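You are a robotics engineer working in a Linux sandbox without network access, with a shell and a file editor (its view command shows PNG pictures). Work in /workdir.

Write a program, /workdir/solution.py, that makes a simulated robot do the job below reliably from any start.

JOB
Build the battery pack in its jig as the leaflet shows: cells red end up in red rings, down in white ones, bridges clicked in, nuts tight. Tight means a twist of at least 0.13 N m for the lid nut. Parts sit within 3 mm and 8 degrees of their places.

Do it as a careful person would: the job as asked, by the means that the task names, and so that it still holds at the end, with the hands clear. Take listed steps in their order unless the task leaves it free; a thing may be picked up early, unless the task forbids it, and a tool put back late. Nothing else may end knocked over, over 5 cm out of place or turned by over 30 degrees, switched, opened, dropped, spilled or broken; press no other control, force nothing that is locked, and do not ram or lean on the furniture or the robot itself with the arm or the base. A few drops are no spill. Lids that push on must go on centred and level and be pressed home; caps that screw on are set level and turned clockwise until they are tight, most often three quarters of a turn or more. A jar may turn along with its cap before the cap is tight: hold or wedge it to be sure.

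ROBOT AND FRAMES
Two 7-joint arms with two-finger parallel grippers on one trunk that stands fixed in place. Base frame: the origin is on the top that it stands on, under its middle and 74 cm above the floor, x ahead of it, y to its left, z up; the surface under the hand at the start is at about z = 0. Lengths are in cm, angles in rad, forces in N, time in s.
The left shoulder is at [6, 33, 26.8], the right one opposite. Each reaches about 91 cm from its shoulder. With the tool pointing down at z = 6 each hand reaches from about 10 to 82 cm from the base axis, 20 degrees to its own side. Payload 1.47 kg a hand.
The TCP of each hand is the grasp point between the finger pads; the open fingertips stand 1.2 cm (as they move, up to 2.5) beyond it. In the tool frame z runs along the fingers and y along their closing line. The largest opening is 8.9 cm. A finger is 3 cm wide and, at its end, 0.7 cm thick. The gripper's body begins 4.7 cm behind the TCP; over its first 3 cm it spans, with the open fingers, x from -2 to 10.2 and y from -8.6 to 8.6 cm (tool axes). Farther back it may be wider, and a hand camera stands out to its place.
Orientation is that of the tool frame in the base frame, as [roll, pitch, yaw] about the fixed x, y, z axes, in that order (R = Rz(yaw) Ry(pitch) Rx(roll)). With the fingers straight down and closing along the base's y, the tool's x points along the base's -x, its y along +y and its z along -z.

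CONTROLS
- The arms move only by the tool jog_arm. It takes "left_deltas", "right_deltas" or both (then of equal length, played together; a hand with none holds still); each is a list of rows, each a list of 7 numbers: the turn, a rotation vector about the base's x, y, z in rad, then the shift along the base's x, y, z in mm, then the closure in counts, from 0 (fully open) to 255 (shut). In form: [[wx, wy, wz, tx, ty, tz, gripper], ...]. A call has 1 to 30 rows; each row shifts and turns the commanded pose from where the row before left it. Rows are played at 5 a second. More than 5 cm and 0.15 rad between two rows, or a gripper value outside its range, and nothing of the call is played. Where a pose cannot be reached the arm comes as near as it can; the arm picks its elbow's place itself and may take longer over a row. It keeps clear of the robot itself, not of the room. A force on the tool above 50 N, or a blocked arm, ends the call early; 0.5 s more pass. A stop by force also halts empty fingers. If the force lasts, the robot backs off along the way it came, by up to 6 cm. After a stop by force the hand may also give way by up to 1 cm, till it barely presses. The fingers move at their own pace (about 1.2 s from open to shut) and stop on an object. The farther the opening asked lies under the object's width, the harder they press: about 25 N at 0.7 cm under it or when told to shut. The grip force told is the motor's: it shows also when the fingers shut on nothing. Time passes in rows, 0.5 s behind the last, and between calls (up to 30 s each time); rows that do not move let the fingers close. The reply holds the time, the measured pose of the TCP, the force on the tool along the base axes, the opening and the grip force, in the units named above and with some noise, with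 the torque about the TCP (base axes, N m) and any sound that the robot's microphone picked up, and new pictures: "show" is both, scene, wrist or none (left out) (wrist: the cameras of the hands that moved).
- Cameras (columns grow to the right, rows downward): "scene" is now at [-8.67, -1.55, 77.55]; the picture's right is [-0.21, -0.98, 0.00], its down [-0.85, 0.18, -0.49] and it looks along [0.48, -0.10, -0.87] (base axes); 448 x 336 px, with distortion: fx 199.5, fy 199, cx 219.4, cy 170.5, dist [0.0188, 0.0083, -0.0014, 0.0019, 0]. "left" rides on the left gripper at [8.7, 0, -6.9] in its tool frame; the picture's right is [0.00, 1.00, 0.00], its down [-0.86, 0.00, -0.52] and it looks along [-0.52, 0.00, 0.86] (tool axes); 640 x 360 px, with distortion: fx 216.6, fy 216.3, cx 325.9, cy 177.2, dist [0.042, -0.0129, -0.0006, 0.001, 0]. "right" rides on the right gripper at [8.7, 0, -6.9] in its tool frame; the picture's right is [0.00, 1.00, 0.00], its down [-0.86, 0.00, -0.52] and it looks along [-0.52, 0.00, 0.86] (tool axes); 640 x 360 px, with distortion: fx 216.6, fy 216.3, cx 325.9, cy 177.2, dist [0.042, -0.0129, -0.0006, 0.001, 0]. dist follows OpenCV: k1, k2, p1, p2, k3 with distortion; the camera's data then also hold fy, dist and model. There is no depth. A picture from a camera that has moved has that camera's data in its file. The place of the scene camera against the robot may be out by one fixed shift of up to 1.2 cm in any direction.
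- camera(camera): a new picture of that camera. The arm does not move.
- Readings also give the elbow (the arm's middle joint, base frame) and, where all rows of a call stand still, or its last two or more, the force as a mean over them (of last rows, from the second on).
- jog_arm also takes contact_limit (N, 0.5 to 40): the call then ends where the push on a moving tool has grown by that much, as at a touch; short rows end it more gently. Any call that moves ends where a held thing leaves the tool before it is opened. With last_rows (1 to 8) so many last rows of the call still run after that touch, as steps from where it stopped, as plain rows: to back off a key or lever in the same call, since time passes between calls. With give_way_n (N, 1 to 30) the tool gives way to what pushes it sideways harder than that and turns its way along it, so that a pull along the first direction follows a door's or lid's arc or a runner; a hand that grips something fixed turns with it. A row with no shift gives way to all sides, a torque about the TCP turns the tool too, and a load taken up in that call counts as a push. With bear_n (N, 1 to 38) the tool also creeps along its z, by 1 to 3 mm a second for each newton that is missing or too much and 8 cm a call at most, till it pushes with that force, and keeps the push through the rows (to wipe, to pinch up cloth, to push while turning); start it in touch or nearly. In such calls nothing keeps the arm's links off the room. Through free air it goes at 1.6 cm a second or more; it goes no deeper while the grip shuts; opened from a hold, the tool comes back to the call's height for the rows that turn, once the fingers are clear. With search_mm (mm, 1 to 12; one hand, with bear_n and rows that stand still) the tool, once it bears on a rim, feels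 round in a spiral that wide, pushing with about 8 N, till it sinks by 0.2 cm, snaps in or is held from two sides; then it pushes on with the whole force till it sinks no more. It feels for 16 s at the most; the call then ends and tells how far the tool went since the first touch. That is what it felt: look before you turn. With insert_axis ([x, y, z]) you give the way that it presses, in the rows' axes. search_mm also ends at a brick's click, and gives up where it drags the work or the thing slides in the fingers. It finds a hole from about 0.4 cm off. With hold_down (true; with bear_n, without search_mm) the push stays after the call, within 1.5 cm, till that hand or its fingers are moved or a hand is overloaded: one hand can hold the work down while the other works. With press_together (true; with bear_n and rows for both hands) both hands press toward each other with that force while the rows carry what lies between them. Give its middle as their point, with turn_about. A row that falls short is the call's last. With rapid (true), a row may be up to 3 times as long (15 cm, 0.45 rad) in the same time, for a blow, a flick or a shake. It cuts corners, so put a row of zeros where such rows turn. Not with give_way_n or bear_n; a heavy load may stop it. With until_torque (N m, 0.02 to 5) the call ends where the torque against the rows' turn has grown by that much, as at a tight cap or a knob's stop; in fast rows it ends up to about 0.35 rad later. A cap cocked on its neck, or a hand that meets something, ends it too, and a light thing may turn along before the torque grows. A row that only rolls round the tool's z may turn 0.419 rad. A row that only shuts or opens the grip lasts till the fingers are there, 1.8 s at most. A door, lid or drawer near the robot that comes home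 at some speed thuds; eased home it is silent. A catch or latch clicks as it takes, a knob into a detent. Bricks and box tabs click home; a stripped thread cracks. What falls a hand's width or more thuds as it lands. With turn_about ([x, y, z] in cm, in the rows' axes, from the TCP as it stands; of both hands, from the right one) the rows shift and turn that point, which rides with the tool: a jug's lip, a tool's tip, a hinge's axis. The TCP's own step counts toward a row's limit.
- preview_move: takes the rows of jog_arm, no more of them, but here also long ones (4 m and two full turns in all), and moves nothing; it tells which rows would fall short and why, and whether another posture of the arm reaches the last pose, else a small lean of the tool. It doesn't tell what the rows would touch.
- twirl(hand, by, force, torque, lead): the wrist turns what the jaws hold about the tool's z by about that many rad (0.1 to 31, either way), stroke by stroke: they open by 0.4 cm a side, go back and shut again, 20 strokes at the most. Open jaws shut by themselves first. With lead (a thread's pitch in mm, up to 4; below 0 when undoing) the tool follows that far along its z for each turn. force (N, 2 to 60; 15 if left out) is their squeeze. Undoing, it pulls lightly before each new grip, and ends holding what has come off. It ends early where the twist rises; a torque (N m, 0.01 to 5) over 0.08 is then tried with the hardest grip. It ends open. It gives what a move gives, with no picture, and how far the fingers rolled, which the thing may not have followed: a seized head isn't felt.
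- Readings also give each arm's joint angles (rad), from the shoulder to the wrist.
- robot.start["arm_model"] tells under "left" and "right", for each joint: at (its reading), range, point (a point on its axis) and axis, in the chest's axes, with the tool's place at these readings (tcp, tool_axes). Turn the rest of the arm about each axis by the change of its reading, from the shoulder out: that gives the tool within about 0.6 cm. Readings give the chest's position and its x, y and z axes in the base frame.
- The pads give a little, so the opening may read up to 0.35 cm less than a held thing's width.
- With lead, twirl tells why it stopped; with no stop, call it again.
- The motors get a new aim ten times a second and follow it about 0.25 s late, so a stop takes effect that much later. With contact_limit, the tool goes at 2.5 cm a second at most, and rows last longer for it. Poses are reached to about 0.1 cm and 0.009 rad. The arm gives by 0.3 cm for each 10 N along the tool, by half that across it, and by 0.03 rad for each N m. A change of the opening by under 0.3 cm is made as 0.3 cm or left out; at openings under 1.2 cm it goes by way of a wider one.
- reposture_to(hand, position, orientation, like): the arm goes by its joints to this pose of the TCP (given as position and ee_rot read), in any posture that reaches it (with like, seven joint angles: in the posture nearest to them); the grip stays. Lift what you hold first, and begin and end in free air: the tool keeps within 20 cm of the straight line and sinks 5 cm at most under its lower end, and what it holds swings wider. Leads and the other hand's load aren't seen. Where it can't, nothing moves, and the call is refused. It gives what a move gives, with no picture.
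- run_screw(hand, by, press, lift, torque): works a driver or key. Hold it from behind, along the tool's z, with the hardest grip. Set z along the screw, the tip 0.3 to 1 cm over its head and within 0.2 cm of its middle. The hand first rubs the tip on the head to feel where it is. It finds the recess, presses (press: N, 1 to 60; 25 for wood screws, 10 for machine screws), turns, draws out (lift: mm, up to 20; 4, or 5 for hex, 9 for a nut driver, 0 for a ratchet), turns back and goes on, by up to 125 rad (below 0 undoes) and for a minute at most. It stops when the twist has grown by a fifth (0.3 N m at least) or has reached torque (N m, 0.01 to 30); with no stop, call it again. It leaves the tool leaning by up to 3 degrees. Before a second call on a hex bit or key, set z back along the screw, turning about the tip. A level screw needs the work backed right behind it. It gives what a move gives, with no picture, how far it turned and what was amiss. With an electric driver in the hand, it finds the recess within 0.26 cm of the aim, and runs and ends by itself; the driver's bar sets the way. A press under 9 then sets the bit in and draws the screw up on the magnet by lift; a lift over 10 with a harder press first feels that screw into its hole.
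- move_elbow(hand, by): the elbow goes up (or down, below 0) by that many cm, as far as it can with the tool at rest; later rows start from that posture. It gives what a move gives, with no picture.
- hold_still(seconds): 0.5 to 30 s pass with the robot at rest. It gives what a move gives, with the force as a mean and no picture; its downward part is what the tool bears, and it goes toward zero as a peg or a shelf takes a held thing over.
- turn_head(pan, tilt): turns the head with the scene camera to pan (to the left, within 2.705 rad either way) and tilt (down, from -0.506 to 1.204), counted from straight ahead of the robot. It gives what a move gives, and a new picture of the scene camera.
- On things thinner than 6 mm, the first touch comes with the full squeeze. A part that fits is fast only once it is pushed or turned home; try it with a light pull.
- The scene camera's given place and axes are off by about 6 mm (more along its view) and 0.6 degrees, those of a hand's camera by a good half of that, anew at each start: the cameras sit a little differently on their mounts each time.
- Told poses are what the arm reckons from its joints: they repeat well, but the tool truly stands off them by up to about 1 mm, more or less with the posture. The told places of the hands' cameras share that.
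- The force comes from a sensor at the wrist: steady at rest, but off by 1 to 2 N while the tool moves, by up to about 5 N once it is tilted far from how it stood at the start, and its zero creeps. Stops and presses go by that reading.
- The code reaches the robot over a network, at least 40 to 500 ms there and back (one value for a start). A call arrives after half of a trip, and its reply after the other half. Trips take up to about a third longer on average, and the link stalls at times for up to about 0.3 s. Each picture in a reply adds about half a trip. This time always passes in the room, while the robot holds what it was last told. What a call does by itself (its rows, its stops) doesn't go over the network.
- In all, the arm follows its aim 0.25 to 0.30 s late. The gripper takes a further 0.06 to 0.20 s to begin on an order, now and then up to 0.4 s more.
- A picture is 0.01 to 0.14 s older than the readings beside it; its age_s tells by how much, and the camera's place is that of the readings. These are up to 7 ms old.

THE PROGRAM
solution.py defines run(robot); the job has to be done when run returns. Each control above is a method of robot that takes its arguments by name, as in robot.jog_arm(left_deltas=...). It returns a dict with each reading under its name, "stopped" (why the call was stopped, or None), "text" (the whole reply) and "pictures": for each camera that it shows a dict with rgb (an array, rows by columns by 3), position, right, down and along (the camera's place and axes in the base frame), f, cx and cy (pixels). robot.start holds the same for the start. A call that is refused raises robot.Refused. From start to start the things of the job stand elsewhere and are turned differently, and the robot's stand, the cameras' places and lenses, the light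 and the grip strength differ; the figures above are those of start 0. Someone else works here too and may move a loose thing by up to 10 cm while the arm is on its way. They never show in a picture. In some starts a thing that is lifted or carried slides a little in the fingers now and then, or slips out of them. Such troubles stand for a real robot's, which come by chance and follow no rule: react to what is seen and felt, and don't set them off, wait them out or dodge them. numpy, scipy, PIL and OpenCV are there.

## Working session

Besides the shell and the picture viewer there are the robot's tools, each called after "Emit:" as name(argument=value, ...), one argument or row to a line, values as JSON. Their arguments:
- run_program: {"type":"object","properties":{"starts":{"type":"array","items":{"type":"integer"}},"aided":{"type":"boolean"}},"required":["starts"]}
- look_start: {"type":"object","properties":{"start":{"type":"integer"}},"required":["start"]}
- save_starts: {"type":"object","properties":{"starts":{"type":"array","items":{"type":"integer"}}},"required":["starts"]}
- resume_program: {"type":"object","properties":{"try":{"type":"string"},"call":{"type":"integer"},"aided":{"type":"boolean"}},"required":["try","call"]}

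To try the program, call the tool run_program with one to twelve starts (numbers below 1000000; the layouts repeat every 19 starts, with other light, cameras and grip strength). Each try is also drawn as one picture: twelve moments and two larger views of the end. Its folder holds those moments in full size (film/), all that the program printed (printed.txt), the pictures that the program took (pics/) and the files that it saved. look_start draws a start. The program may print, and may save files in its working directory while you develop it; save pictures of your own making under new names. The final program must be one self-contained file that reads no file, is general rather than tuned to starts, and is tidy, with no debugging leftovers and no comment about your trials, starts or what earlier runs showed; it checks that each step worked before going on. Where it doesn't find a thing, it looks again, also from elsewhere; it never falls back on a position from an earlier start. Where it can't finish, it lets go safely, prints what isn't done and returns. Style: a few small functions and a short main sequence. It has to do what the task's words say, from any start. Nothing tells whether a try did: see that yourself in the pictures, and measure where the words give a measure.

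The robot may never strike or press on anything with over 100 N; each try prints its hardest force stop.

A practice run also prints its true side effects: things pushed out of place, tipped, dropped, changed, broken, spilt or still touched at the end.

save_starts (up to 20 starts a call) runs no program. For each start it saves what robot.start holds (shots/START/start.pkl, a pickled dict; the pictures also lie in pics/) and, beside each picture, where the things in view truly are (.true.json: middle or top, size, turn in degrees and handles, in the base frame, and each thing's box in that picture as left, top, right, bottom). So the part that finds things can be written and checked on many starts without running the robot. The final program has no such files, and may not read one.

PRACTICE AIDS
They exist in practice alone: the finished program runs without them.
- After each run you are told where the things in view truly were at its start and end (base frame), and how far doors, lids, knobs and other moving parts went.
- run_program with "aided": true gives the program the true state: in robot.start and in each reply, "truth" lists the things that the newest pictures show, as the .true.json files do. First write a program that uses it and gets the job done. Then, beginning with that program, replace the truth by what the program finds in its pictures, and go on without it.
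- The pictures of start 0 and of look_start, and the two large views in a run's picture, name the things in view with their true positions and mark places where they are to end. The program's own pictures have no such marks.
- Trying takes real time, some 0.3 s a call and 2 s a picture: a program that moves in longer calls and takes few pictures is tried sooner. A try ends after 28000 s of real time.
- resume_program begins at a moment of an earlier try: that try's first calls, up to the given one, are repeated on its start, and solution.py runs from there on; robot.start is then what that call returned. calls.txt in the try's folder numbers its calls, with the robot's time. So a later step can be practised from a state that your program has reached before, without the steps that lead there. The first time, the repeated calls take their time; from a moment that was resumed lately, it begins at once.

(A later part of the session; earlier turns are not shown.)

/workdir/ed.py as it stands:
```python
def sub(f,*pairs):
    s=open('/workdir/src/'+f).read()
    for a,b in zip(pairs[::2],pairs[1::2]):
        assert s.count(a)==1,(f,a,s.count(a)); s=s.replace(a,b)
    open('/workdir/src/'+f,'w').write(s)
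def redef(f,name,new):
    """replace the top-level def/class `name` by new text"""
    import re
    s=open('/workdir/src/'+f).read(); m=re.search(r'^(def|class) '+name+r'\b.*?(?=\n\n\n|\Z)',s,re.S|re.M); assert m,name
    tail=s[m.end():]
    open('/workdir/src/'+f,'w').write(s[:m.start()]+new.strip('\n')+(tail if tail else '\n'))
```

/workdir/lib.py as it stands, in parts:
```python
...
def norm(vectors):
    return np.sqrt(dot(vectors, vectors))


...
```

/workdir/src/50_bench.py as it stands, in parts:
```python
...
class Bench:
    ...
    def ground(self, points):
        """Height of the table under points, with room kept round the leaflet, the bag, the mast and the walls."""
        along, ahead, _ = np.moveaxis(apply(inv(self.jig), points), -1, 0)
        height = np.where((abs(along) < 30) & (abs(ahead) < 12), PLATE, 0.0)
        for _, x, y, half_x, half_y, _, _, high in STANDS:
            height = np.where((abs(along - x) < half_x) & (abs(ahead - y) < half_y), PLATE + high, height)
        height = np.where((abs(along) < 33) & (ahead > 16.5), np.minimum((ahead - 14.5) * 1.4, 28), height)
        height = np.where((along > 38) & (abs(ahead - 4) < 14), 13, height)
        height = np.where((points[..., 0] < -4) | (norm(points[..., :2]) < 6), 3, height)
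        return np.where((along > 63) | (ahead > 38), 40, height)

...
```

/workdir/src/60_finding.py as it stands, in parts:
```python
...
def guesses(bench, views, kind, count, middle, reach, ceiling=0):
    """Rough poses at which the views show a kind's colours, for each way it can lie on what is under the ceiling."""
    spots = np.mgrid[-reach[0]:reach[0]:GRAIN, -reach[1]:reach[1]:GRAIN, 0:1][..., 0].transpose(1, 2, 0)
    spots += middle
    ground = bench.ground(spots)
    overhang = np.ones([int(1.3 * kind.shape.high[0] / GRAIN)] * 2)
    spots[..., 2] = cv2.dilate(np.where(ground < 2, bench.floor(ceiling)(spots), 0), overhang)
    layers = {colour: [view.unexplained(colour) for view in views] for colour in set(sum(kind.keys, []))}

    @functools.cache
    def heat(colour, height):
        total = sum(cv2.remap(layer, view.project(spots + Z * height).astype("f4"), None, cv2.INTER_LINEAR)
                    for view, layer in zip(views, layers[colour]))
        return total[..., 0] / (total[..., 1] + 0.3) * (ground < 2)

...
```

```bash
cd /workdir && cat src/80_handling.py src/90_building.py
```

```text
# ---------------------------------------------------------------- taking and setting down

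def backed(tool, distance=1.5):
    return tool @ shift(-Z * distance)


def aim(arm, goal):
    """Brings the tool to a pose nearby as exactly as the arm can."""
    for _ in range(3):
        if not near(arm.tool, goal, 0.07, 0.01):
            check(arm.glide(goal))


def refresh(bench, arm, part):
    """Fits a part anew to the hand's picture, unless it is hidden. Tells whether it still lies about as was thought."""
    view, kind, old = picture(bench, arm), part.kind, part.frame
    bench.lose(part)
    for seen in part.views:
        seen.scene = bench.bodies()
    sights = apply(old, kind.shape.skin(1.0)) - view.camera[:3, 3]
    if np.mean(view.depth(unit(sights), view.scene) < norm(sights) - 1) < 0.6:
        merit, frame = relocate(bench, part)
        if merit < SURE + 0.05:
            raise Trouble(f"the {kind.name} is not where it was")
        part.frame = frame
    bench.parts.append(bench.lost.pop())
    return near(part.frame, old, 1.2, 0.2)


def grip(arm, kind, frame, width):
    """Shuts the fingers on a part at a pose and makes sure that they hold it."""
    stopped = arm.set_width(0)
    if stopped or abs(arm.width - width) > 0.4:
        arm.set_width(max(width, arm.width) + NARROW)
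        raise Trouble(f"the fingers missed the {kind.name}")
    arm.load, arm.source = Part(kind, inv(arm.tool) @ frame), frame


def take(bench, move):
    """Looks closely at the move's part and takes it. Tells whether it did; if not, the move needs a new plan."""
    arm, part, grasp = move.arm, move.part, move.grasp
    park(bench, arm.other)
    arm.aim_width(grasp.width + WIDE)
    travel(bench, arm, raised(backed(part.frame @ move.turn @ grasp.frame), 4.5), show="wrist")
    if not refresh(bench, arm, part):
        return False
    tool = part.frame @ move.turn @ grasp.frame
    if np.isinf(crowding(bench, raised(tool, 0.05), grasp.width, WIDE - 0.2, bench.obstacles(part))):
        return False
    aim(arm, raised(backed(tool), 4.5))
    bench.lose(part)
    arm.shunned.append(tool)
    check(arm.glide(backed(tool), tool, pace=0.5, contact_limit=6))
    grip(arm, part.kind, part.frame @ move.turn, grasp.width)
    arm.shunned.pop()
    bench.lost.pop()
    check(arm.glide(raised(arm.tool, 2), pace=0.7))
    return True


def inspect(bench, arm):
    """Finds from the hand's picture how its part lies in the fingers, where it may have slid. Gives the view."""
    view, kind, held = picture(bench, arm), arm.load.kind, arm.held
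    spread = (0.07, 0.15, 0.4, 0.01, 0.03, 0.015)
    fits = [fit(kind.shape, [view], raised(held, -slide), spread, (8, 4, 2), arm.tool[:3, :3])
            for slide in (0, 0.7, 1.4, 2.1)]
    frame, support = max(fits, key=lambda result: result[1] - 0.08 * offset(result[0], held)[0])
    if arm.width < 0.6 or support < 0.3:
        raise Trouble(f"the {kind.name} is not in the hand as it was")
    slide = (apply(held, kind.shape.middle) - apply(frame, kind.shape.middle))[2]
    arm.load.frame = inv(arm.tool) @ raised(frame, slide * (abs(slide) < 0.45))
    view.scene.append((kind.shape, frame))
    return view


def let_go(arm):
    """Opens the fingers a little and draws them off the part."""
    arm.load = None
    check(arm.set_width(arm.width + NARROW))
    check(arm.glide(backed(arm.tool), raised(backed(arm.tool), 5), pace=1.5, show="wrist"))


def set_down(bench, arm, goals):
    """Sets the held part down at the easiest of some poses."""
    kind, grasp = arm.load.kind, inv(arm.load.frame)
    tools = np.array([raised(goal @ grasp, 0.3) for goal in goals]).reshape(-1, 4, 4)
    costs, wrists = efforts(bench, [arm], tools, round(arm.width, 1), NARROW, bench.obstacles())
    costs += 0.2 * abs(wrists - arm.joints[0, 6])
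    if np.isinf(costs.min(initial=np.inf)):
        raise Trouble(f"there is no place to set the {kind.name} down")
    tool = tools[costs.argmin()]
    travel(bench, arm, raised(tool, 2.5))
    arm.glide(raised(tool, -0.9), pace=0.2, contact_limit=4)
    bench.parts.append(Part(kind, goals[costs.argmin()]))
    let_go(arm)


def hand_over(bench, move, grasp):
    """Passes the part that the move's arm holds to the other hand."""
    giver, taker = move.arm, move.arm.other
    travel(bench, giver, move.goal @ move.grasp.frame, show="wrist")
    inspect(bench, giver)
    tool = giver.held @ grasp.frame
    taker.aim_width(grasp.width + WIDE)
    travel(bench, taker, backed(tool, 14))
    check(taker.glide(backed(tool, 3), pace=2))
    aim(taker, backed(tool, 3))
    check(taker.glide(tool, pace=0.4, contact_limit=6))
    grip(taker, giver.load.kind, giver.held, grasp.width)
    giver.load = None
    check(giver.set_width(giver.width + NARROW))
    check(giver.glide(backed(giver.tool, 14), pace=1.5))
    park(bench, giver)


def relay(bench, parts, rest):
    """Moves one of the parts to where it lies free and the right way up, or else at least free."""
    part = min(parts, key=lambda part: angle(part.frame[2, :3], rest[2, :3]))
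    kind = part.kind
    move, grasp = plan(bench, [part], berths(bench, kind, rest, part), kind.grasps), None
    if not move:
        move, grasp = plan_handover(bench, part, rest)
    if not move:
        rest = grounded(kind.shape, pose(part.frame[:3, :3]))
        move = plan(bench, [part], berths(bench, kind, rest, part), kind.grasps)
    if not move:
        bench.lose(part)
        raise Trouble(f"there is no way to take the {kind.name}")
    if take(bench, move):
        if grasp:
            hand_over(bench, move, grasp)
        set_down(bench, move.arm.other if grasp else move.arm, berths(bench, kind, rest))


def recover(bench):
    """After a trouble, sets down what a hand still holds and lifts both hands clear."""
    for arm in sorted(bench.arms, key=lambda arm: arm.load is not None):
        if arm.load:
            arm.call("hold_still", seconds=1.5)
        if arm.load and arm.width > 0.6:
            rest = max(arm.load.kind.rests, key=lambda rest: rest[2, :3] @ arm.held[2, :3])
            set_down(bench, arm, [*berths(bench, arm.load.kind, rest), arm.source])
        if arm.load:
            bench.lost.append(Part(arm.load.kind, arm.held))
        arm.load = None
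        if not arm.parked:
            check(arm.glide(backed(arm.tool), aloft(bench, arm, backed(arm.tool))))


# ---------------------------------------------------------------- building the pack

TIGHT = 0.17                     # N m, with a margin over the 0.13 that the job asks for
RUN_ON = 14                      # rad; leaves a nut just short of the lid, which a single tight nut would lever up
NUT_SEATS = [shift([x, 0, 10]) for x in ENDS]


def locate_pack(bench, view):
    """Fits the pack anew to a view, since it has some play in the jig."""
    view.scene = view.scene[2:]
    pack, support = fit(bench.stack, [view], bench.pack, (0.2, 0.2, 0, 0, 0, 0.01), (5, 3, 2))
    if support > 0.4:
        bench.pack = pack


def line_up(bench, arm, seat):
    """Measures the held part and the pack from one picture, and brings the part right over its seat."""
    kind = arm.load.kind
    over = aloft(bench, arm, bench.pack @ seat @ inv(arm.load.frame))
    aside = over[:3, 1] * np.sign(over[:3, 1] @ [-1, 0.1, 0]) * 7 * (kind.shape.radius > 5)
    travel(bench, arm, shift(aside) @ over, show="wrist")
    locate_pack(bench, inspect(bench, arm))
    tool = bench.pack @ seat @ inv(arm.load.frame)
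    check(arm.glide(aloft(bench, arm, tool)))
    check(arm.glide(raised(tool, kind.rim + 0.8), contact_limit=10))
    aim(arm, raised(tool, kind.rim + 0.8))


def above_seat(bench, arm, seat):
    middle = arm.load.kind.shape.middle
    return (apply(arm.held, middle) - apply(bench.pack @ seat, middle))[2]


def lower(bench, arm, seat, force):
    """Lowers the held part until it touches. Gives its height over its seat."""
    stopped = arm.glide(raised(arm.tool, -above_seat(bench, arm, seat) - 0.5), pace=0.2, contact_limit=force)
    if stopped and "force on the tool changed" not in stopped:
        raise Trouble(stopped)
    return above_seat(bench, arm, seat)


def bear(arm, force, steps=(np.zeros(6),) * 6, **options):
    """Presses straight down. Tells whether a search found its hole."""
    stopped = arm.play(steps, bear_n=force, insert_axis=[0, 0, -1], **options) or ""
    if "left the tool" in stopped:
        raise Trouble(stopped)
    return "it sank" in stopped


def lead_in(bench, arm, seat, force=9, height=0.55):
    """Leads the held part to within a height of its seat under a light press, feeling for the way if it catches."""
    for options in ({}, dict(search_mm=5)):
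        if lower(bench, arm, seat, 0.7 * force) < height:
            return True
        sank = bear(arm, force, **options)
        if sank or above_seat(bench, arm, seat) < height:
            return True
    return False


def click_home(bench, arm, seat):
    """Brings a bridge's pins into their holes and presses until it snaps."""
    arm.heard = ""
    if not lead_in(bench, arm, seat, height=0.33):
        return False
    for force in (22, 28):
        if "snap" not in arm.heard:
            bear(arm, force)
    if "snap" not in arm.heard:
        let_go(arm)
        raise Trouble("a bridge did not click in")
    return True


def load_borne(arm):
    """The downward pull on the hand at rest."""
    arm.call("hold_still", seconds=0.6)
    return -arm.read("mean force")[2]


def twirl(arm, by):
    """Turns the nut between the fingers clockwise. Tells whether it got tight."""
    arm.load = None
    arm.aim_width(NUTS.grasps[0].width + WIDE)
    stopped = arm.call("twirl", hand=arm.side, by=by, lead=0.7, torque=TIGHT)["stopped"] or ""
    if "nothing" in stopped:
        raise Trouble(stopped)
    return "rose to the torque" in stopped


def holds_fast(arm, free):
    """Whether the held part resists a light pull. The pull grows by steps, until it is felt or the part comes away."""
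    step, start = np.r_[0, 0, 0, 0.15 * Z], arm.tool
    for _ in range(15):
        check(arm.play([step]))
        if load_borne(arm) > free + 1:
            check(arm.play([-step]))
            return True
        if (arm.tool - start)[2, 3] > 0.9:
            break
    return False


def screw_on(bench, arm, seat):
    """Starts a nut on its rod under a light press, tries it with a light pull and runs it most of the way down."""
    free = load_borne(arm)
    if lead_in(bench, arm, seat, 4, 0.5):
        room = int((2.9 + arm.outward * arm.joints[0, 6]) / 0.3)
        step = np.r_[arm.tool[:3, 2] * 0.3, 0, 0, 0]
        bear(arm, 4, [-step] * (7 - room) + [step] * 7 + [0 * step], give_way_n=3,
             turn_about=(arm.held - arm.tool)[:3, 3].tolist())
    if not holds_fast(arm, free):
        return False
    twirl(arm, RUN_ON)
    return True


def reach_into(bench, kind, seat, grasp, play):
    """Brings a hand over a part that stands in its seat. Gives the arm and its pose at the grasp."""
    move = plan(bench, [Part(kind, bench.pack @ seat)], bench.pack @ seat @ kind.turns, [grasp])
    if not move:
        raise Trouble(f"the {kind.name} cannot be reached in its seat")
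    arm, tool = move.arm, inv(bench.pack) @ move.goal @ grasp.frame
    park(bench, arm.other)
    arm.aim_width(grasp.width + play)
    travel(bench, arm, raised(bench.pack @ tool, 3), show="wrist")
    locate_pack(bench, picture(bench, arm))
    aim(arm, raised(bench.pack @ tool, 2))
    return arm, bench.pack @ tool


def press_in(bench, seat):
    """Presses on a bridge that seems to stand in its seat. Tells whether it is right down after that."""
    grasp = Grasp(0, pose(DOWN, Z * (BRIDGE.high[2] + tip_reach(0) + 0.3)), 0.0)
    arm, tool = reach_into(bench, BRIDGES, seat, grasp, 0)
    arm.glide(raised(tool, -0.5), pace=0.2, contact_limit=4)
    bear(arm, 28)
    height = (arm.tool - tool)[2, 3] + 0.3
    let_go(arm)
    return height < 0.15


def reach_nut(bench, seat, height):
    """Puts open fingers round a nut that stands so high over its seat. Gives the arm."""
    grasp = NUTS.grasps[0]
    arm, tool = reach_into(bench, NUTS, seat, grasp._replace(frame=raised(grasp.frame, height)), WIDE)
    check(arm.glide(tool, pace=0.4, contact_limit=6))
    return arm


def try_nut(bench, seat):
    """Makes sure that a nut which is seen on its rod is on the thread, or else takes it off."""
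    arm = reach_nut(bench, seat, 0.5)
    free = load_borne(arm)
    grip(arm, NUTS, raised(bench.pack @ seat, 0.6), NUTS.grasps[0].width)
    if not holds_fast(arm, free):
        raise Trouble("a nut lay loose on its rod")
    let_go(arm)
    return True


def tighten(bench, seat):
    """Turns a nut that is on its rod until it is tight. Tells whether it got so."""
    arm = reach_nut(bench, seat, 0.15)
    tight = any(twirl(arm, 20) for _ in range(4))
    let_go(arm)
    return tight


def seated(bench, views, kind, seat):
    """Whether the views show a part of the kind in its seat."""
    place = bench.pack @ seat
    frame, support = fit(kind.shape, views, place, (0.15, 0.15, 0.15, 0.02, 0.02, 0.03), (5, 3, 2))
    return support * colouring(kind.shape, views, frame) > SURE and offset(frame, place)[0] < 0.5


def regain(bench, kind, seat):
    """Looks for a part that has gone missing. Tells whether it is in its seat."""
    targets = [part.middle * [1, 1, 0] for part in bench.lost[-1:]] + [(bench.pack @ seat)[:3, 3]]
    views = list(glimpses(bench, itertools.product(targets, [22], (0, np.pi))))
    secure = {BRIDGES: press_in, NUTS: try_nut}.get(kind)
    if seated(bench, views[-2:], kind, seat) and (not secure or secure(bench, seat)):
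        return True
    spot(bench, views)
    search(bench, [kind])
    return False


def attempt(bench, kind, seat):
    """Takes one step toward having a part of the kind in its seat. Tells whether it is there."""
    if bench.missing(kind) and regain(bench, kind, seat):
        return True
    if not bench.loose(kind):
        raise Trouble(f"no {kind.name} was found")
    parts = [part for part in bench.loose(kind) if norm((part.middle - bench.pack[:3, 3])[:2] / [4.2, 7]) < 1]
    parts = parts or bench.loose(kind)
    level = [part for part in parts if kind is not NUTS or part.frame[2, 2] > 0.998]
    grasps = [grasp for grasp in kind.grasps
              if grasp.cost < (0.1 if kind is NUTS else 3) and (seat @ grasp.frame)[2, 2] < -0.8]
    move = plan(bench, level, bench.pack @ seat @ kind.turns, grasps)
    if not move:
        relay(bench, parts, kind.rests[int(seat[2, 2] < 0)])
        return False
    turned = inv(bench.pack) @ move.goal
    if not take(bench, move):
        return False
    if abs(move.arm.width - move.grasp.width) > 0.13:
        raise Trouble(f"the {kind.name} lies askew in the fingers")
    home = {BRIDGES: click_home, NUTS: screw_on}.get(kind, lead_in)
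    for _ in range(3):
        line_up(bench, move.arm, turned)
        if home(bench, move.arm, turned):
            let_go(move.arm)
            if not seated(bench, [picture(bench, move.arm)], kind, seat):
                raise Trouble(f"the {kind.name} is not seen in its place")
            return True
    raise Trouble(f"the {kind.name} did not go into its place")


def insist(bench, trials, step, *arguments):
    """Repeats a step until it tells that it is done, clearing the hands after each trouble. Tells whether it did."""
    troubled = False
    for _ in range(trials):
        try:
            if troubled:
                recover(bench)
            troubled = False
            if step(bench, *arguments):
                return True
        except Trouble as trouble:
            troubled = True
            print(f"Trying again: {str(trouble).split(';')[0]}.")
    return False


def seats(colours):
    """Each step of the leaflet: a kind of part and its seat in the pack's frame."""
    cells = [(CELLS, shift([*pocket, 0.4]) @ CELLS.rests[colour != "red"]) for pocket, colour in zip(POCKETS, colours)]
    bridges = [(BRIDGES, shift([x, 0, 6.9]) @ spin(np.pi / 2)) for x, _ in POCKETS[:3]]
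    nuts = [(NUTS, seat) for seat in NUT_SEATS]
    return [*cells, (UPPERS, raised(UP, 5.9)), *bridges, (BOARDS, raised(UP, 8.4)), (LIDS, raised(UP, 8.6)), *nuts]


def build(bench):
    """Goes through the leaflet's steps."""
    for kind, seat in seats(survey(bench)):
        if not insist(bench, 14, attempt, kind, seat):
            raise Trouble(f"the {kind.name} could not be fitted")
        bench.stack = Shape(*bench.stack.solids, *kind.shape.placed(seat))
        bench.built.append(kind)
    for seat in NUT_SEATS[1], NUT_SEATS[0], NUT_SEATS[1]:
        if not insist(bench, 3, tighten, seat):
            raise Trouble("a nut did not get tight")


def withdraw(bench):
    """Sets down whatever is held and takes both hands out of the way."""
    recover(bench)
    for arm in bench.arms:
        park(bench, arm)
    return True


def run(robot):
    bench = Bench(robot)
    try:
        build(bench)
        print("The pack is built.")
    except Trouble as trouble:
        left = [kind.name for kind in KINDS if bench.built.count(kind) < kind.count]
        print(f"Stopped because {trouble}. Not done: {', '.join(left + ['tightening the nuts'])}.")
    insist(bench, 3, withdraw)
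```

```bash
cd /workdir && cat src/30_vision.py | head -240; cat src/dev.py; cat t23.py; cat build.sh
```

```text
# ---------------------------------------------------------------- seeing

def tone(rgb):
    """Two hue figures and the brightness of colours that are told relative to the jig's grey."""
    return np.log(np.asarray(rgb, "f4") + 0.06) @ np.array([[1, 0, 1 / 3], [-1, -1, 1 / 3], [0, 1, 1 / 3]], "f4")


TONES = {name: tone(rgb) for name, rgb in COLOURS.items()}
SCATTER = np.vstack([np.zeros(9), np.random.default_rng(0).normal(size=(39, 9))])


def likeness(tones, ideal):
    """How well tones match ideal ones, from 0 to 1, allowing for shade and for paler or deeper hues."""
    red, blue, light = np.moveaxis(ideal.astype("f4") + 1e-4, -1, 0)
    depth = np.hypot(red, blue)
    redder, bluer, lighter = tones[..., 0] - red, tones[..., 1] - blue, tones[..., 2] - light
    along = (redder * red + bluer * blue) / depth / np.maximum(0.05 + 0.28 * depth, 0.12)
    across = (redder * blue - bluer * red) / depth / (0.12 + 0.08 * depth)
    return np.exp(-0.5 * (along ** 2 + across ** 2 + (lighter / (0.3 + 0.15 * (light < -0.6))) ** 2))


def paint(shape, frame, solids, faces):
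    """The tones that faces of a posed shape should have: darker the less they look up, nan if unknown."""
    shade = 0.55 * (1 - np.clip(shape.FACES @ frame[2, :3], 0, 1))[faces] * (solids >= 0)
    return np.array([TONES[colour] for colour in shape.colours])[solids] - np.outer(shade, Z)


class View:
    """A picture with its camera's pose and the bodies that may hide things in it."""

    def __init__(self, picture, mount=np.eye(4), grey=None):
        axes = np.column_stack([picture[name] for name in ("right", "down", "along")])
        self.told = pose(rot(rotvec(axes)), picture["position"])
        self.camera = self.told @ mount
        self.focal = np.array([picture["f"], picture.get("fy", picture["f"])])
        self.centre = np.array([picture["cx"], picture["cy"]])
        self.lens = np.array(picture.get("dist", np.zeros(5)), float)
        self.rgb = cv2.GaussianBlur(np.asarray(picture["rgb"], "f4"), (0, 0), 0.6)
        self.size = np.array(self.rgb.shape[1::-1])
        self.grey = np.full(3, 138.0) if grey is None else grey
        self.hand = []
        self.scene = []

    def pixels(self, points):
        """Pixels of points that are given in the camera's frame."""
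        x, y = (np.clip(points[..., axis] / np.maximum(points[..., 2], 1e-3), -2, 2) for axis in (0, 1))
        k1, k2, p1, p2, k3 = self.lens
        square = np.minimum(x * x + y * y, 3.5)
        swell = 1 + square * (k1 + square * (k2 + square * k3)) + 2 * (p2 * x + p1 * y)
        return np.stack([x * swell + square * p2, y * swell + square * p1], -1) * self.focal + self.centre

    def project(self, points):
        return self.pixels(apply(inv(self.camera), points))

    def rays(self, pixels):
        """Directions in the base frame in which pixels look."""
        points = np.c_[(pixels - self.centre) / self.focal, np.ones(len(pixels))]
        for _ in range(5):
            points[:, :2] += (pixels - self.pixels(points)) / self.focal
        return unit(points) @ self.camera[:3, :3].T

    def shows(self, pixels, margin=3):
        return ((pixels > margin) & (pixels < self.size - 1 - margin)).all(-1)

    def colour_at(self, pixels):
        grid = np.asarray(pixels, "f4").reshape(-1, pixels.shape[-2], 2)
        found = cv2.remap(self.rgb, grid, None, cv2.INTER_LINEAR, borderMode=cv2.BORDER_REPLICATE)
        return found.reshape(*pixels.shape[:-1], 3) / self.grey.astype("f4")

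    def depth(self, rays, bodies):
        """How far each ray runs before it meets one of the bodies."""
        nearest = np.full(len(rays), np.inf)
        for shape, frame in bodies:
            sight = apply(frame, shape.middle) - self.camera[:3, 3]
            close = sight @ sight - (rays @ sight) ** 2 < shape.radius ** 2
            if close.any():
                eye = apply(inv(frame), self.camera[:3, 3])
                nearest[close] = np.minimum(nearest[close], shape.cast(eye, rays[close] @ frame[:3, :3])[0])
        return nearest

    def balance(self, points):
        """Takes the plate's grey from those of the points that show it."""
        pixels = self.project(points)
        colours = self.colour_at(pixels)[self.shows(pixels)] * self.grey
        tones = tone(colours / 138)
        plain = (norm(tones[:, :2]) < 0.25) & (tones[:, 2] > -0.55)
        if plain.sum() > 40:
            self.grey = np.median(colours[plain], 0)

    def unexplained(self, colour):
        """Two layers: how well each pixel matches the colour, and whether it is free of known bodies."""
        free = np.ones(self.rgb.shape[:2], "u1")
        for index, (shape, frame) in enumerate(self.hand + self.scene):
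            for name, dims, (ring, _) in zip(shape.colours, shape.dims, shape.outlines):
                points = apply(inv(self.camera) @ frame, np.vstack([ring + Z * level for level in dims[5:]]))
                if (index < len(self.hand) or name == colour) and points[:, 2].min() > 0.5:
                    cv2.fillConvexPoly(free, cv2.convexHull(self.pixels(points).round().astype("i4")), 0)
        free = cv2.erode(free, np.ones((3, 3), "u1"))
        tones = tone(self.rgb / self.grey)
        shades = (0, 0.6) if colour in ("teal", "red", "orange", "brass") else (0,)
        match = np.max([likeness(tones, TONES[colour] - shade * Z) for shade in shades], 0)
        match *= match > np.maximum(likeness(tones, TONES["mat"]), likeness(tones, TONES["plate"] - 0.1 * Z))
        return np.dstack([match * free, free]).astype("f4")

    def sees(self, points, slack=0.25):
        """Which points lie in the picture with nothing known in front of them."""
        sight = points - self.camera[:3, 3]
        free = self.depth(unit(sight), self.hand + self.scene) > norm(sight) - slack
        return free & self.shows(self.project(points))


def visible_edges(shape, view, frame):
    """Edge points of a posed shape that show in a view, their normals there and the tones to each side."""
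    eye = apply(inv(frame), view.camera[:3, 3])
    points, tangents, owner = shape.rims(eye)
    sight, distance = unit(points - eye), norm(points - eye)
    across = unit(np.cross(sight, tangents)) / view.focal[0]
    rays = np.vstack([sight + across * step for step in (-2.2, -0.7, 0.7, 2.2)])
    depths, solids, faces = (found.reshape(4, -1) for found in shape.cast(eye, rays))
    colour, capped = shape.colours[solids], faces >= 16
    crease = (capped[1] != capped[2]) & (capped[0] == capped[1]) & (capped[2] == capped[3])
    crease &= (colour[0] == colour[1]) & (colour[2] == colour[3]) & (colour[1] != "unknown")
    keep = ((colour[1] != colour[2]) | crease) & (solids[1:3] == owner).any(0)
    keep &= ((solids == owner) | (depths > distance - 0.35))[1:3].all(0)
    points, tangents, across = points[keep], tangents[keep], across[keep] * distance[keep, None]
    pixels = view.project(apply(frame, points))
    along = unit(view.project(apply(frame, points + 0.01 * tangents)) - pixels)
    normals = along[:, ::-1] * [1, -1]
    normals *= np.sign(((view.project(apply(frame, points + across)) - pixels) * normals).sum(1))[:, None]
    free = view.sees(apply(frame, np.vstack([points - 2 * across, points + 2 * across]))).reshape(2, -1).all(0)
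    before, after = (paint(shape, frame, solids[side], faces[side])[keep][free] for side in (1, 2))
    return points[free], pixels[free], normals[free], before, after


def match_edges(shape, view, frame, reach):
    """Visible edge points, their normals in the picture, and how far along these edges show, with what merit."""
    points, pixels, normals, before, after = visible_edges(shape, view, frame)
    if not len(points):
        return points, normals, np.zeros((0, 3)), np.zeros((0, 3))
    steps = np.arange(-2 * reach - 4, 2 * reach + 5) / 2
    line, along = pixels[:, None] + steps[:, None] * normals[:, None], normals[:, None, ::-1] * [1, -1]
    profile = sum(view.colour_at(line + side * along) for side in (-1, 0, 1)) / 3
    tones, roots = tone(profile), np.sqrt(profile)
    slope, sharp = norm(roots[:, 5:-3] - roots[:, 3:-5]), norm(profile[:, 5:-3] - profile[:, 3:-5])
    merit = slope / (slope + 0.08) * np.pad((slope[:, 1:-1] >= slope[:, :-2]) & (slope[:, 1:-1] > slope[:, 2:]),
                                            ((0, 0), (1, 1)))
    shadow = np.concatenate([(tones[:, 2 * reach] - before)[:, 2], (tones[:, -1 - 2 * reach] - after)[:, 2]])
    shadow = np.clip(np.median([0, *shadow[np.isfinite(shadow)]]), -0.6, 0.1) * Z
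    for ideal, own, other in ((before, tones[:, :-8], tones[:, 8:]), (after, tones[:, 8:], tones[:, :-8])):
        here, there = (likeness(side - shadow, ideal[:, None]) for side in (own, other))
        merit *= np.nan_to_num((0.1 + 0.9 * np.sqrt(here)) * np.clip(1 + 2 * (here - there), 0.1, 1), nan=1.0)
    best = np.argsort(-merit[:, 1:-1], axis=1)[:, :3] + 1
    left, middle, right = (np.take_along_axis(sharp, best + step, 1) for step in (-1, 0, 1))
    fine = np.clip(0.5 * (left - right) / np.minimum(left - 2 * middle + right, -1e-6), -1, 1)
    return points, normals, steps[best + 4] + fine / 2, np.take_along_axis(merit, best, 1)


def consensus(slopes, offsets, merits, numbers, reach):
    """The change of the numbers that brings the most edge points onto edges, and the share of them that it does.

    The numbers count in their spreads. Several first guesses are refined side by side.
    """
    guesses = SCATTER[:len(SCATTER) if reach > 2 else 1, :len(numbers)]
    changes = guesses / np.hypot(1, norm(slopes.T) / np.sqrt(len(slopes)) * 2.5 / reach)
    for scale in np.linspace(max(1, reach / 4), max(0.4, reach / 8), 6):
        weights = merits / (1 + ((offsets - (changes @ slopes.T)[..., None]) / scale) ** 2) ** 2
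        stiffness = (slopes.T * weights.sum(2)[:, None]) @ slopes + np.eye(len(numbers))
        changes = np.linalg.solve(stiffness, (dot(weights, offsets) @ slopes - numbers)[..., None])[..., 0]
    hits = (np.minimum(merits / 0.3, 1) * np.exp(-0.5 * (offsets - (changes @ slopes.T)[..., None]) ** 2)).max(2)
    best = np.argmax(hits.sum(1) - dot(numbers + changes, numbers + changes))
    return changes[best], float(hits[best].mean())


def adjust(shape, views, place, spread, reaches):
    """Fits numbers to the pictures. place(numbers) gives the shape's pose and each view's camera."""
    def positions(numbers):
        frame, cameras = place(numbers @ steps)
        return np.concatenate([dot(view.pixels(apply(inv(camera) @ frame, points)), normals)
                               for view, camera, (points, normals, _, _) in zip(views, cameras, matches)])

    steps = np.diag(spread)[np.flatnonzero(spread)]
    numbers, support = np.zeros(len(steps)), 0.0
    for reach in reaches:
        frame, cameras = place(numbers @ steps)
        for view, camera in zip(views, cameras):
            view.camera = camera
        matches = [match_edges(shape, view, frame, reach) for view in views]
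        offsets, merits = (np.vstack(column) for column in list(zip(*matches))[2:])
        if len(merits) < 8:
            return numbers @ steps, 0.0
        here = positions(numbers)
        slopes = np.array([positions(numbers + step) - here for step in np.eye(len(steps)) / 100]).T * 100
        change, support = consensus(slopes, offsets, merits, numbers, reach)
        numbers += change
    return numbers @ steps, support


def fit(shape, views, frame, spread, reaches=(6, 3, 2), axes=np.eye(3)):
    """The pose near frame that the pictures show, and the share of its edges that they bear out.

    The spread tells how freely it may shift along and turn about each of the axes.
    """
    def place(numbers):
        step = np.r_[axes @ numbers[:3], axes @ numbers[3:]]
        return nudged(frame, step, apply(frame, shape.middle)), [view.camera for view in views]

    numbers, support = adjust(shape, views, place, spread, reaches)
    return place(numbers)[0], support


def colouring(shape, views, frame):
    """How well the pictures show each of the shape's main colours at a pose, from 0 to 1. Steel shows by its glint."""
    matches, colours = [np.zeros(0)], [[]]
    for view in views:
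        corners = view.project(apply(frame, list(itertools.product(*zip(shape.low, shape.high)))))
        low, high = np.maximum(corners.min(0), 2), np.minimum(corners.max(0), view.size - 3)
        if (high - low).min() < 2:
            continue
        step = max(1.0, np.sqrt(np.prod(high - low) / 1500))
        grid = np.mgrid[low[0]:high[0]:step, low[1]:high[1]:step].T
        rays, rgb = view.rays(grid.reshape(-1, 2)), view.colour_at(grid)
        distance, solids, faces = shape.cast(apply(inv(frame), view.camera[:3, 3]), rays @ frame[:3, :3])
        span = int(0.55 * view.focal[0] / step / norm(view.camera[:3, 3] - frame[:3, 3])) * 2 + 3
        glints = cv2.morphologyEx(rgb.min(2), cv2.MORPH_TOPHAT, np.ones((span, span))).ravel()
        match = likeness(tone(rgb).reshape(-1, 3), paint(shape, frame, solids, faces))
        match = np.where(shape.colours[solids] == "steel", 2 * glints, match)
        seen = (view.depth(rays, view.hand + view.scene) > distance - 0.25) & np.isfinite(match)
        matches.append(np.minimum(match[seen] / 0.3, 1))
        colours.append(shape.colours[solids[seen]])
    matches, colours = np.concatenate(matches), np.concatenate(colours)
    shares = [matches[colours == colour].mean() for colour in set(colours) if np.mean(colours == colour) > 0.06]
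    return float(np.prod(shares) ** (1 / len(shares))) if len(matches) > 20 else 0.0


import pickle, time, traceback
np.set_printoptions(precision=2, suppress=True, linewidth=200)
DEV = dict(bench=None, n=0, skip_nuts=SKIP)
def log(*a):
    b = DEV['bench']
    with open('log.txt', 'a') as f: print(f"{b.arms[0].readings['clock']:6.1f} #{DEV['n']}", *a, file=f)
NAMES = {CELLS: 'pack cell', UPPERS: 'upper cell holder', BRIDGES: 'contact bridge', BOARDS: 'protection board', LIDS: 'pack lid', NUTS: 'lid nut'}
def vs_truth(kind, frame):
    m = apply(frame, kind.shape.middle); T = DEV['bench'].arms[0].readings.get('truth') or []
    T = [t for t in T if t['name'] == NAMES[kind]]; s = f"{kind.name} {m} t{np.degrees(angle(frame[:3,2],Z)):.0f} y{np.degrees(heading(frame[:3,0])):.1f}"
    if T:
        t = min(T, key=lambda t: norm(m - t['centre'])); s += f" err {m - t['centre']} t{t['tilt']} y{t['yaw']}"
    return s
def wrap(name, after=None, before=None):
    f = globals()[name]
    def g(*a, **k):
        pre = before(*a, **k) if before else None
        try: r = f(*a, **k)
        except Trouble as e:
            log(name, 'TROUBLE', e); raise
        if after: after(r, pre, *a, **k)
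        return r
    globals()[name] = g
_call = Arm.call
def call(self, control, **k):
    DEV['n'] += 1; r = _call(self, control, **k); h = [l for l in r['text'].splitlines() if l.startswith('heard') or 'since the first' in l]
    with open('replies.txt', 'a') as f: print(f"#{DEV['n']}", self.side, control, {a: (len(b) if 'deltas' in a else b) for a, b in k.items()}, r['text'], file=f)
    if r.get('stopped') or h or control in ('reposture_to', 'twirl'):
        h += [l for l in r['text'].splitlines() if 'rolled' in l]
        log('   ', self.side, control, {a: b for a, b in k.items() if a in ('contact_limit', 'bear_n', 'search_mm')}, str(r.get('stopped'))[:70], *h, self.tool[:3, 3], 'F', self.read('ft_force'), 'w', self.width)
    return r
Arm.call = call
_init = Bench.__init__
def init(self, robot): _init(self, robot); DEV['bench'] = self
Bench.__init__ = init
def keep(view, _, bench, arm):
    st = dict(pic=arm.readings['pictures'][arm.side], mount=arm.mount, grey=view.grey, tool=arm.tool, width=arm.width, side=arm.side, jig=bench.jig, pack=bench.pack,
              stack=bench.stack and bench.stack.solids, parts=[(p.kind.name, p.frame) for p in bench.parts], load=arm.load and (arm.load.kind.name, arm.load.frame), truth=arm.readings.get('truth'))
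    st['pic'] = dict(st['pic'], rgb=cv2.imencode('.jpg', st['pic']['rgb'], [1, 97, cv2.IMWRITE_JPEG_SAMPLING_FACTOR, cv2.IMWRITE_JPEG_SAMPLING_FACTOR_444])[1])
    pickle.dump(st, open(f"v{DEV['n']}.pkl", 'wb'))
wrap('picture', keep)
_fit, _col = fit, colouring
def fit(*a, **k):
    r = _fit(*a, **k); DEV['sup'] = DEV.get('sup', [])[-3:] + [round(r[1], 2)]; return r
def colouring(*a, **k):
    DEV['col'] = _col(*a, **k); return DEV['col']
def lean(T): return round(np.degrees(angle(T[:3, 2], -Z)))
def desc(m): return m and f"{m.arm.side} cost {m.cost:.1f} g{m.grasp.cost:.1f} w{m.grasp.width} lean {lean(m.part.frame@m.turn@m.grasp.frame)},{lean(m.goal@m.grasp.frame)} yaw {np.degrees(heading((m.part.frame@m.turn@m.grasp.frame)[:3,0])):.0f},{np.degrees(heading((m.goal@m.grasp.frame)[:3,0])):.0f} from {m.part.middle}"
wrap('calibrate', lambda r, _, b, arm, v: log('calibrate', arm.side, r, b.pack[:2, 3], f'{np.degrees(heading(b.pack[:3,0])):.2f}', arm.mount[:3, 3], np.degrees(rotvec(arm.mount[:3, :3]))))
wrap('spot', lambda r, old, b, v: [log('spot', len(v), 'missing', [k.name for k in KINDS if b.missing(k)])] + [log('   new', vs_truth(p.kind, p.frame).split(' err')[0]) for p in b.parts if p not in old], lambda b, v: list(b.parts))
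wrap('plan', lambda r, *a: log('plan', desc(r)))
wrap('plan_handover', lambda r, *a: log('plan_handover', desc(r[0])))
wrap('refresh', lambda r, old, b, arm, p: log('refresh', r, np.round(offset(old, p.frame), 2), DEV['sup'], vs_truth(p.kind, p.frame)), lambda b, arm, p: p.frame)
wrap('grip', lambda r, _, arm, *a: log('grip', arm.width))
wrap('inspect', lambda r, old, b, arm: log('inspect', (arm.load.frame - old)[:3, 3], np.degrees(rotvec(arm.load.frame[:3, :3] @ old[:3, :3].T)), DEV['sup'], vs_truth(arm.load.kind, arm.held)), lambda b, arm: arm.load.frame)
wrap('line_up', lambda r, old, b, arm, seat: log('line_up pack', b.pack[:2, 3], f'{np.degrees(heading(b.pack[:3,0])):.2f}', DEV['sup'][-1], 'resid', (arm.held - b.pack @ seat)[:2, 3]), lambda b, arm, seat: b.pack)
wrap('lower', lambda r, *a: log(f'lower {r:.2f}'))
wrap('seated', lambda r, _, b, v, kind, seat: log('SEATED', r, DEV['sup'][-1], round(DEV['col'], 2), vs_truth(kind, b.pack @ seat)))
for name in ('set_down', 'hand_over', 'recover', 'search', 'press_in', 'tighten', 'regain', 'try_nut'): wrap(name, before=lambda *a, name=name: log(name))
wrap('attempt'); wrap('travel')
if DEV['skip_nuts']:
    _seats = seats
    def seats(c): return _seats(c)[:-2]
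_run = run
def run(robot):
    t0 = time.time()
    try: _run(robot)
    except Exception: log(traceback.format_exc()); print(traceback.format_exc()[-600:])
    print('real', round(time.time() - t0), 'built', len(DEV['bench'].built))
wrap('load_borne', lambda r, *a: log(f'borne {r:.2f}'))
wrap('press_in', lambda r, *a: log('press_in', r))
wrap('lead_in', lambda r, _, b, arm, seat, *a, **k: log('lead_in', r, f'{above_seat(b, arm, seat):.2f}', arm.read('ft_force')))

import os, re, random
START = int(re.search(r'start(\d+)', os.getcwd())[1]) if 'start' in os.getcwd() else 0
if 1000 <= START < 2000:
    RNG = random.Random(START); _play = Arm.play; DEV['drop'] = None; DEV['dropped'] = -1
    def arm_drop(r, _, arm, kind, *a):
        n = len(DEV['bench'].built)
        DEV['drop'] = RNG.randint(2, 26) if DEV['dropped'] != n and RNG.random() < (0.12 if kind is CELLS else 0.35 if kind is BRIDGES else 0.8) else None
    wrap('grip', arm_drop)
    def play(self, steps, show='none', **o):
        steps = list(steps)
        if self.load and DEV['drop'] is not None and not self.other.load:
            if o: DEV['drop'] = None
            elif DEV['drop'] < len(steps):
                k, DEV['drop'], DEV['dropped'] = DEV['drop'], None, len(DEV['bench'].built)
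                if k: _play(self, steps[:k])
                log('CHAOS drop', self.load.kind.name, apply(self.held, self.load.kind.shape.middle))
                self.aim_width(self.width + 0.6); _play(self, (steps[k:] + [np.zeros(6)] * 3)[:3]); self.aim_width(0); _play(self, [np.zeros(6)] * 2)
                return 'the held thing left the tool'
            else: DEV['drop'] -= len(steps)
        return _play(self, steps, show, **o)
    Arm.play = play
"""offline planning test on the true layouts"""
from sim import *
import sys,time
KIND={'pack cell':CELLS,'upper cell hol':UPPERS,'contact bridge':BRIDGES,'protection boa':BOARDS,'pack lid':LIDS,'lid nut':NUTS}
def bench_of(n):
    b=Bench(Fake(n)); T=truth(n); L=[t for t in T if t[0].startswith('lower')][0][1]
    b.jig=b.pack=shift([*L[:2],.8])@spin(-np.pi/2); b.stack=lower_holder(['red','white']*3)
    for name,c,yaw,tl,_ in T:
        if name not in KIND: continue
        k=KIND[name]; r=UP if tl<60 else OVER if tl>120 else k.rests[2]
        f=shift(c)@spin(np.radians(yaw+90*(k is BRIDGES or (k is CELLS and tl==90))))@pose(r[:3,:3])@shift(-k.shape.middle)
        if k is NUTS and tl>20: f=shift(c)@pose(rot(Y*np.radians(tl)))@shift(-k.shape.middle)
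        else: f=settled(b,k,f)
        b.parts.append(Part(k,f))
    return b
def lean(T): return round(np.degrees(angle(T[:3,2],-Z)))
def desc(m): return f"{m.arm.side[0]}{m.cost:.1f}"+(f"/g{m.grasp.cost:.1f}" if m.grasp.cost else '')+(f"<{lean(m.part.frame@m.turn@m.grasp.frame)},{lean(m.goal@m.grasp.frame)}>" if lean(m.part.frame@m.turn@m.grasp.frame)+lean(m.goal@m.grasp.frame) else '')
def go(n):
    b=bench_of(n); out=[]; t0=time.time(); b.arms[1].parked=True
    for kind,seat in seats(['red','white']*3):
        for it in range(3):
            parts = [part for part in b.loose(kind) if kind is not NUTS or part.frame[2, 2] > 0.998]
            grasps = [grasp for grasp in kind.grasps if grasp.cost < (0.1 if kind is NUTS else 3) and (seat @ grasp.frame)[2, 2] < -0.8]
            m=plan(b,parts,b.pack@seat@kind.turns,grasps)
            if m:
                out.append(kind.name[:2]+':'+desc(m)); b.parts.remove(m.part); m.arm.parked=False; m.arm.other.parked=True; break
            rest=kind.rests[int(seat[2,2]<0)]; p=sorted(b.loose(kind), key=lambda part: angle(part.frame[2, :3], rest[2, :3]))[0]; B=berths(b,kind,rest,p); t1=time.time()
            m=plan(b,[p],B,kind.grasps)
            if m: out.append(f'[RELAY {kind.name} {p.middle.round()} {desc(m)} to {m.goal[:2,3].round()} {time.time()-t1:.0f}s]'); p.frame=m.goal; continue
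            m,g=plan_handover(b,p,rest)
            if m: out.append(f'[HANDOVER {kind.name} {p.middle.round()} {desc(m)} g{g.cost:.1f} {time.time()-t1:.0f}s]'); p.frame=B[0]; continue
            out.append(f'[NONE {kind.name} {p.middle.round()} {len(B)}]'); b.parts.remove(p); break
        b.stack=Shape(*b.stack.solids,*kind.shape.placed(seat))
    print(n,f'{time.time()-t0:.0f}s',*[o for o in out if len(sys.argv)>1 or not re.fullmatch(r'..:.[0-4]\.\d',o)],flush=True)
if __name__=='__main__':
    from multiprocessing import Pool
    Pool(2).map(go,[int(a) for a in sys.argv[1:]] or range(19),1)
#!/bin/bash
cd /workdir
cat src/[0-9]*.py > lib.py
if [ "$1" = dev ]; then (cat lib.py; sed "s/skip_nuts=SKIP/skip_nuts=${2:-0}/" src/dev.py) > solution.py; elif [ "$1" = final ]; then cp lib.py solution.py; fi
python3 -m py_compile lib.py solution.py
```

```bash
cd /workdir && cat > /tmp/e.py <<'EOF'
from ed import *
sub('50_bench.py', "height = np.where((points[..., 0] < -4) | (norm(points[..., :2]) < 6), 3, height)", "height = np.where(norm(points[..., :2]) < 6, 3, height)")
sub('60_finding.py', """    ground = bench.ground(spots)
""", """    on_table = (bench.ground(spots) < 2) & (spots[..., 0] > -4)
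""", "np.where(ground < 2, bench.floor", "np.where(on_table, bench.floor", "* (ground < 2)", "* on_table")
EOF
PYTHONPATH=. python3 /tmp/e.py && ./build.sh && OMP_NUM_THREADS=1 python3 t23.py 9 1 2 10 12
```

```text
1 8s ce:l0.4 ce:l0.5 ce:l0.5 ce:l0.3 ce:l2.1/g0.3<15,15> ce:l1.4 up:l1.8 br:l1.9 br:r3.7 br:r6.5/g2.1<15,15> bo:r0.8 li:r1.5 nu:r1.3 nu:r1.6
9 16s ce:l0.7 ce:l0.6 ce:l0.6 ce:l0.3 ce:r3.8/g0.3<15,15> ce:r1.5 up:r1.6 br:r3.6/g2.0 [RELAY bridge [  1. -20.   1.] r8.0/g4.3<30,30> to [36.  8.] 2s] br:r1.4 [RELAY bridge [23. -3.  2.] r5.1/g3.8 to [36. 20.] 2s] br:r2.1 bo:l4.0/g0.3<21,15> li:l2.4 nu:l2.0 [RELAY nut [41. -7.  1.] l8.3/g4.1<0,45> to [38. 20.] 1s] nu:l1.3
2 16s ce:l0.5 ce:l0.6 ce:l0.6 ce:l0.3 [HANDOVER cell [19. 25.  1.] l7.7/g4.3<30,64> g0.0 5s] ce:l1.4 ce:l1.5 up:l1.7 br:l5.0 [RELAY bridge [ 20. -23.   2.] l5.1/g2.3<15,15> to [36.  8.] 2s] br:l1.8 br:r6.9/g2.1<15,15> bo:r2.3 li:r1.7 nu:r1.6 nu:r1.8
10 12s ce:l0.7 ce:l0.6 ce:l0.6 ce:l0.4 ce:l2.5/g0.3<15,15> ce:l1.6 up:l1.8 br:l2.0 [RELAY bridge [  7. -20.   1.] r8.9/g4.3<30,30> to [36.  8.] 2s] br:l1.7 [RELAY bridge [ 18. -26.   1.] l7.8/g2.3<21,30> to [ 21. -16.] 2s] br:l2.2 bo:l1.4 li:l1.7 nu:l1.6 nu:l1.6
12 10s ce:l0.5 ce:l0.5 ce:l0.5 ce:l0.3 ce:l2.1/g0.3<15,15> ce:l1.5 up:l1.6 br:l3.7 br:l4.2/g2.0 [RELAY bridge [ 20. -37.   2.] r7.6/g2.3<30,30> to [36.  6.] 2s] br:l1.6 bo:l0.7 li:r3.3 nu:r1.4 nu:r1.5
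```

```bash
cd /workdir && ./build.sh dev 0 && rm -rf src_020 && cp -r src src_020
```

```text
(no output)
```

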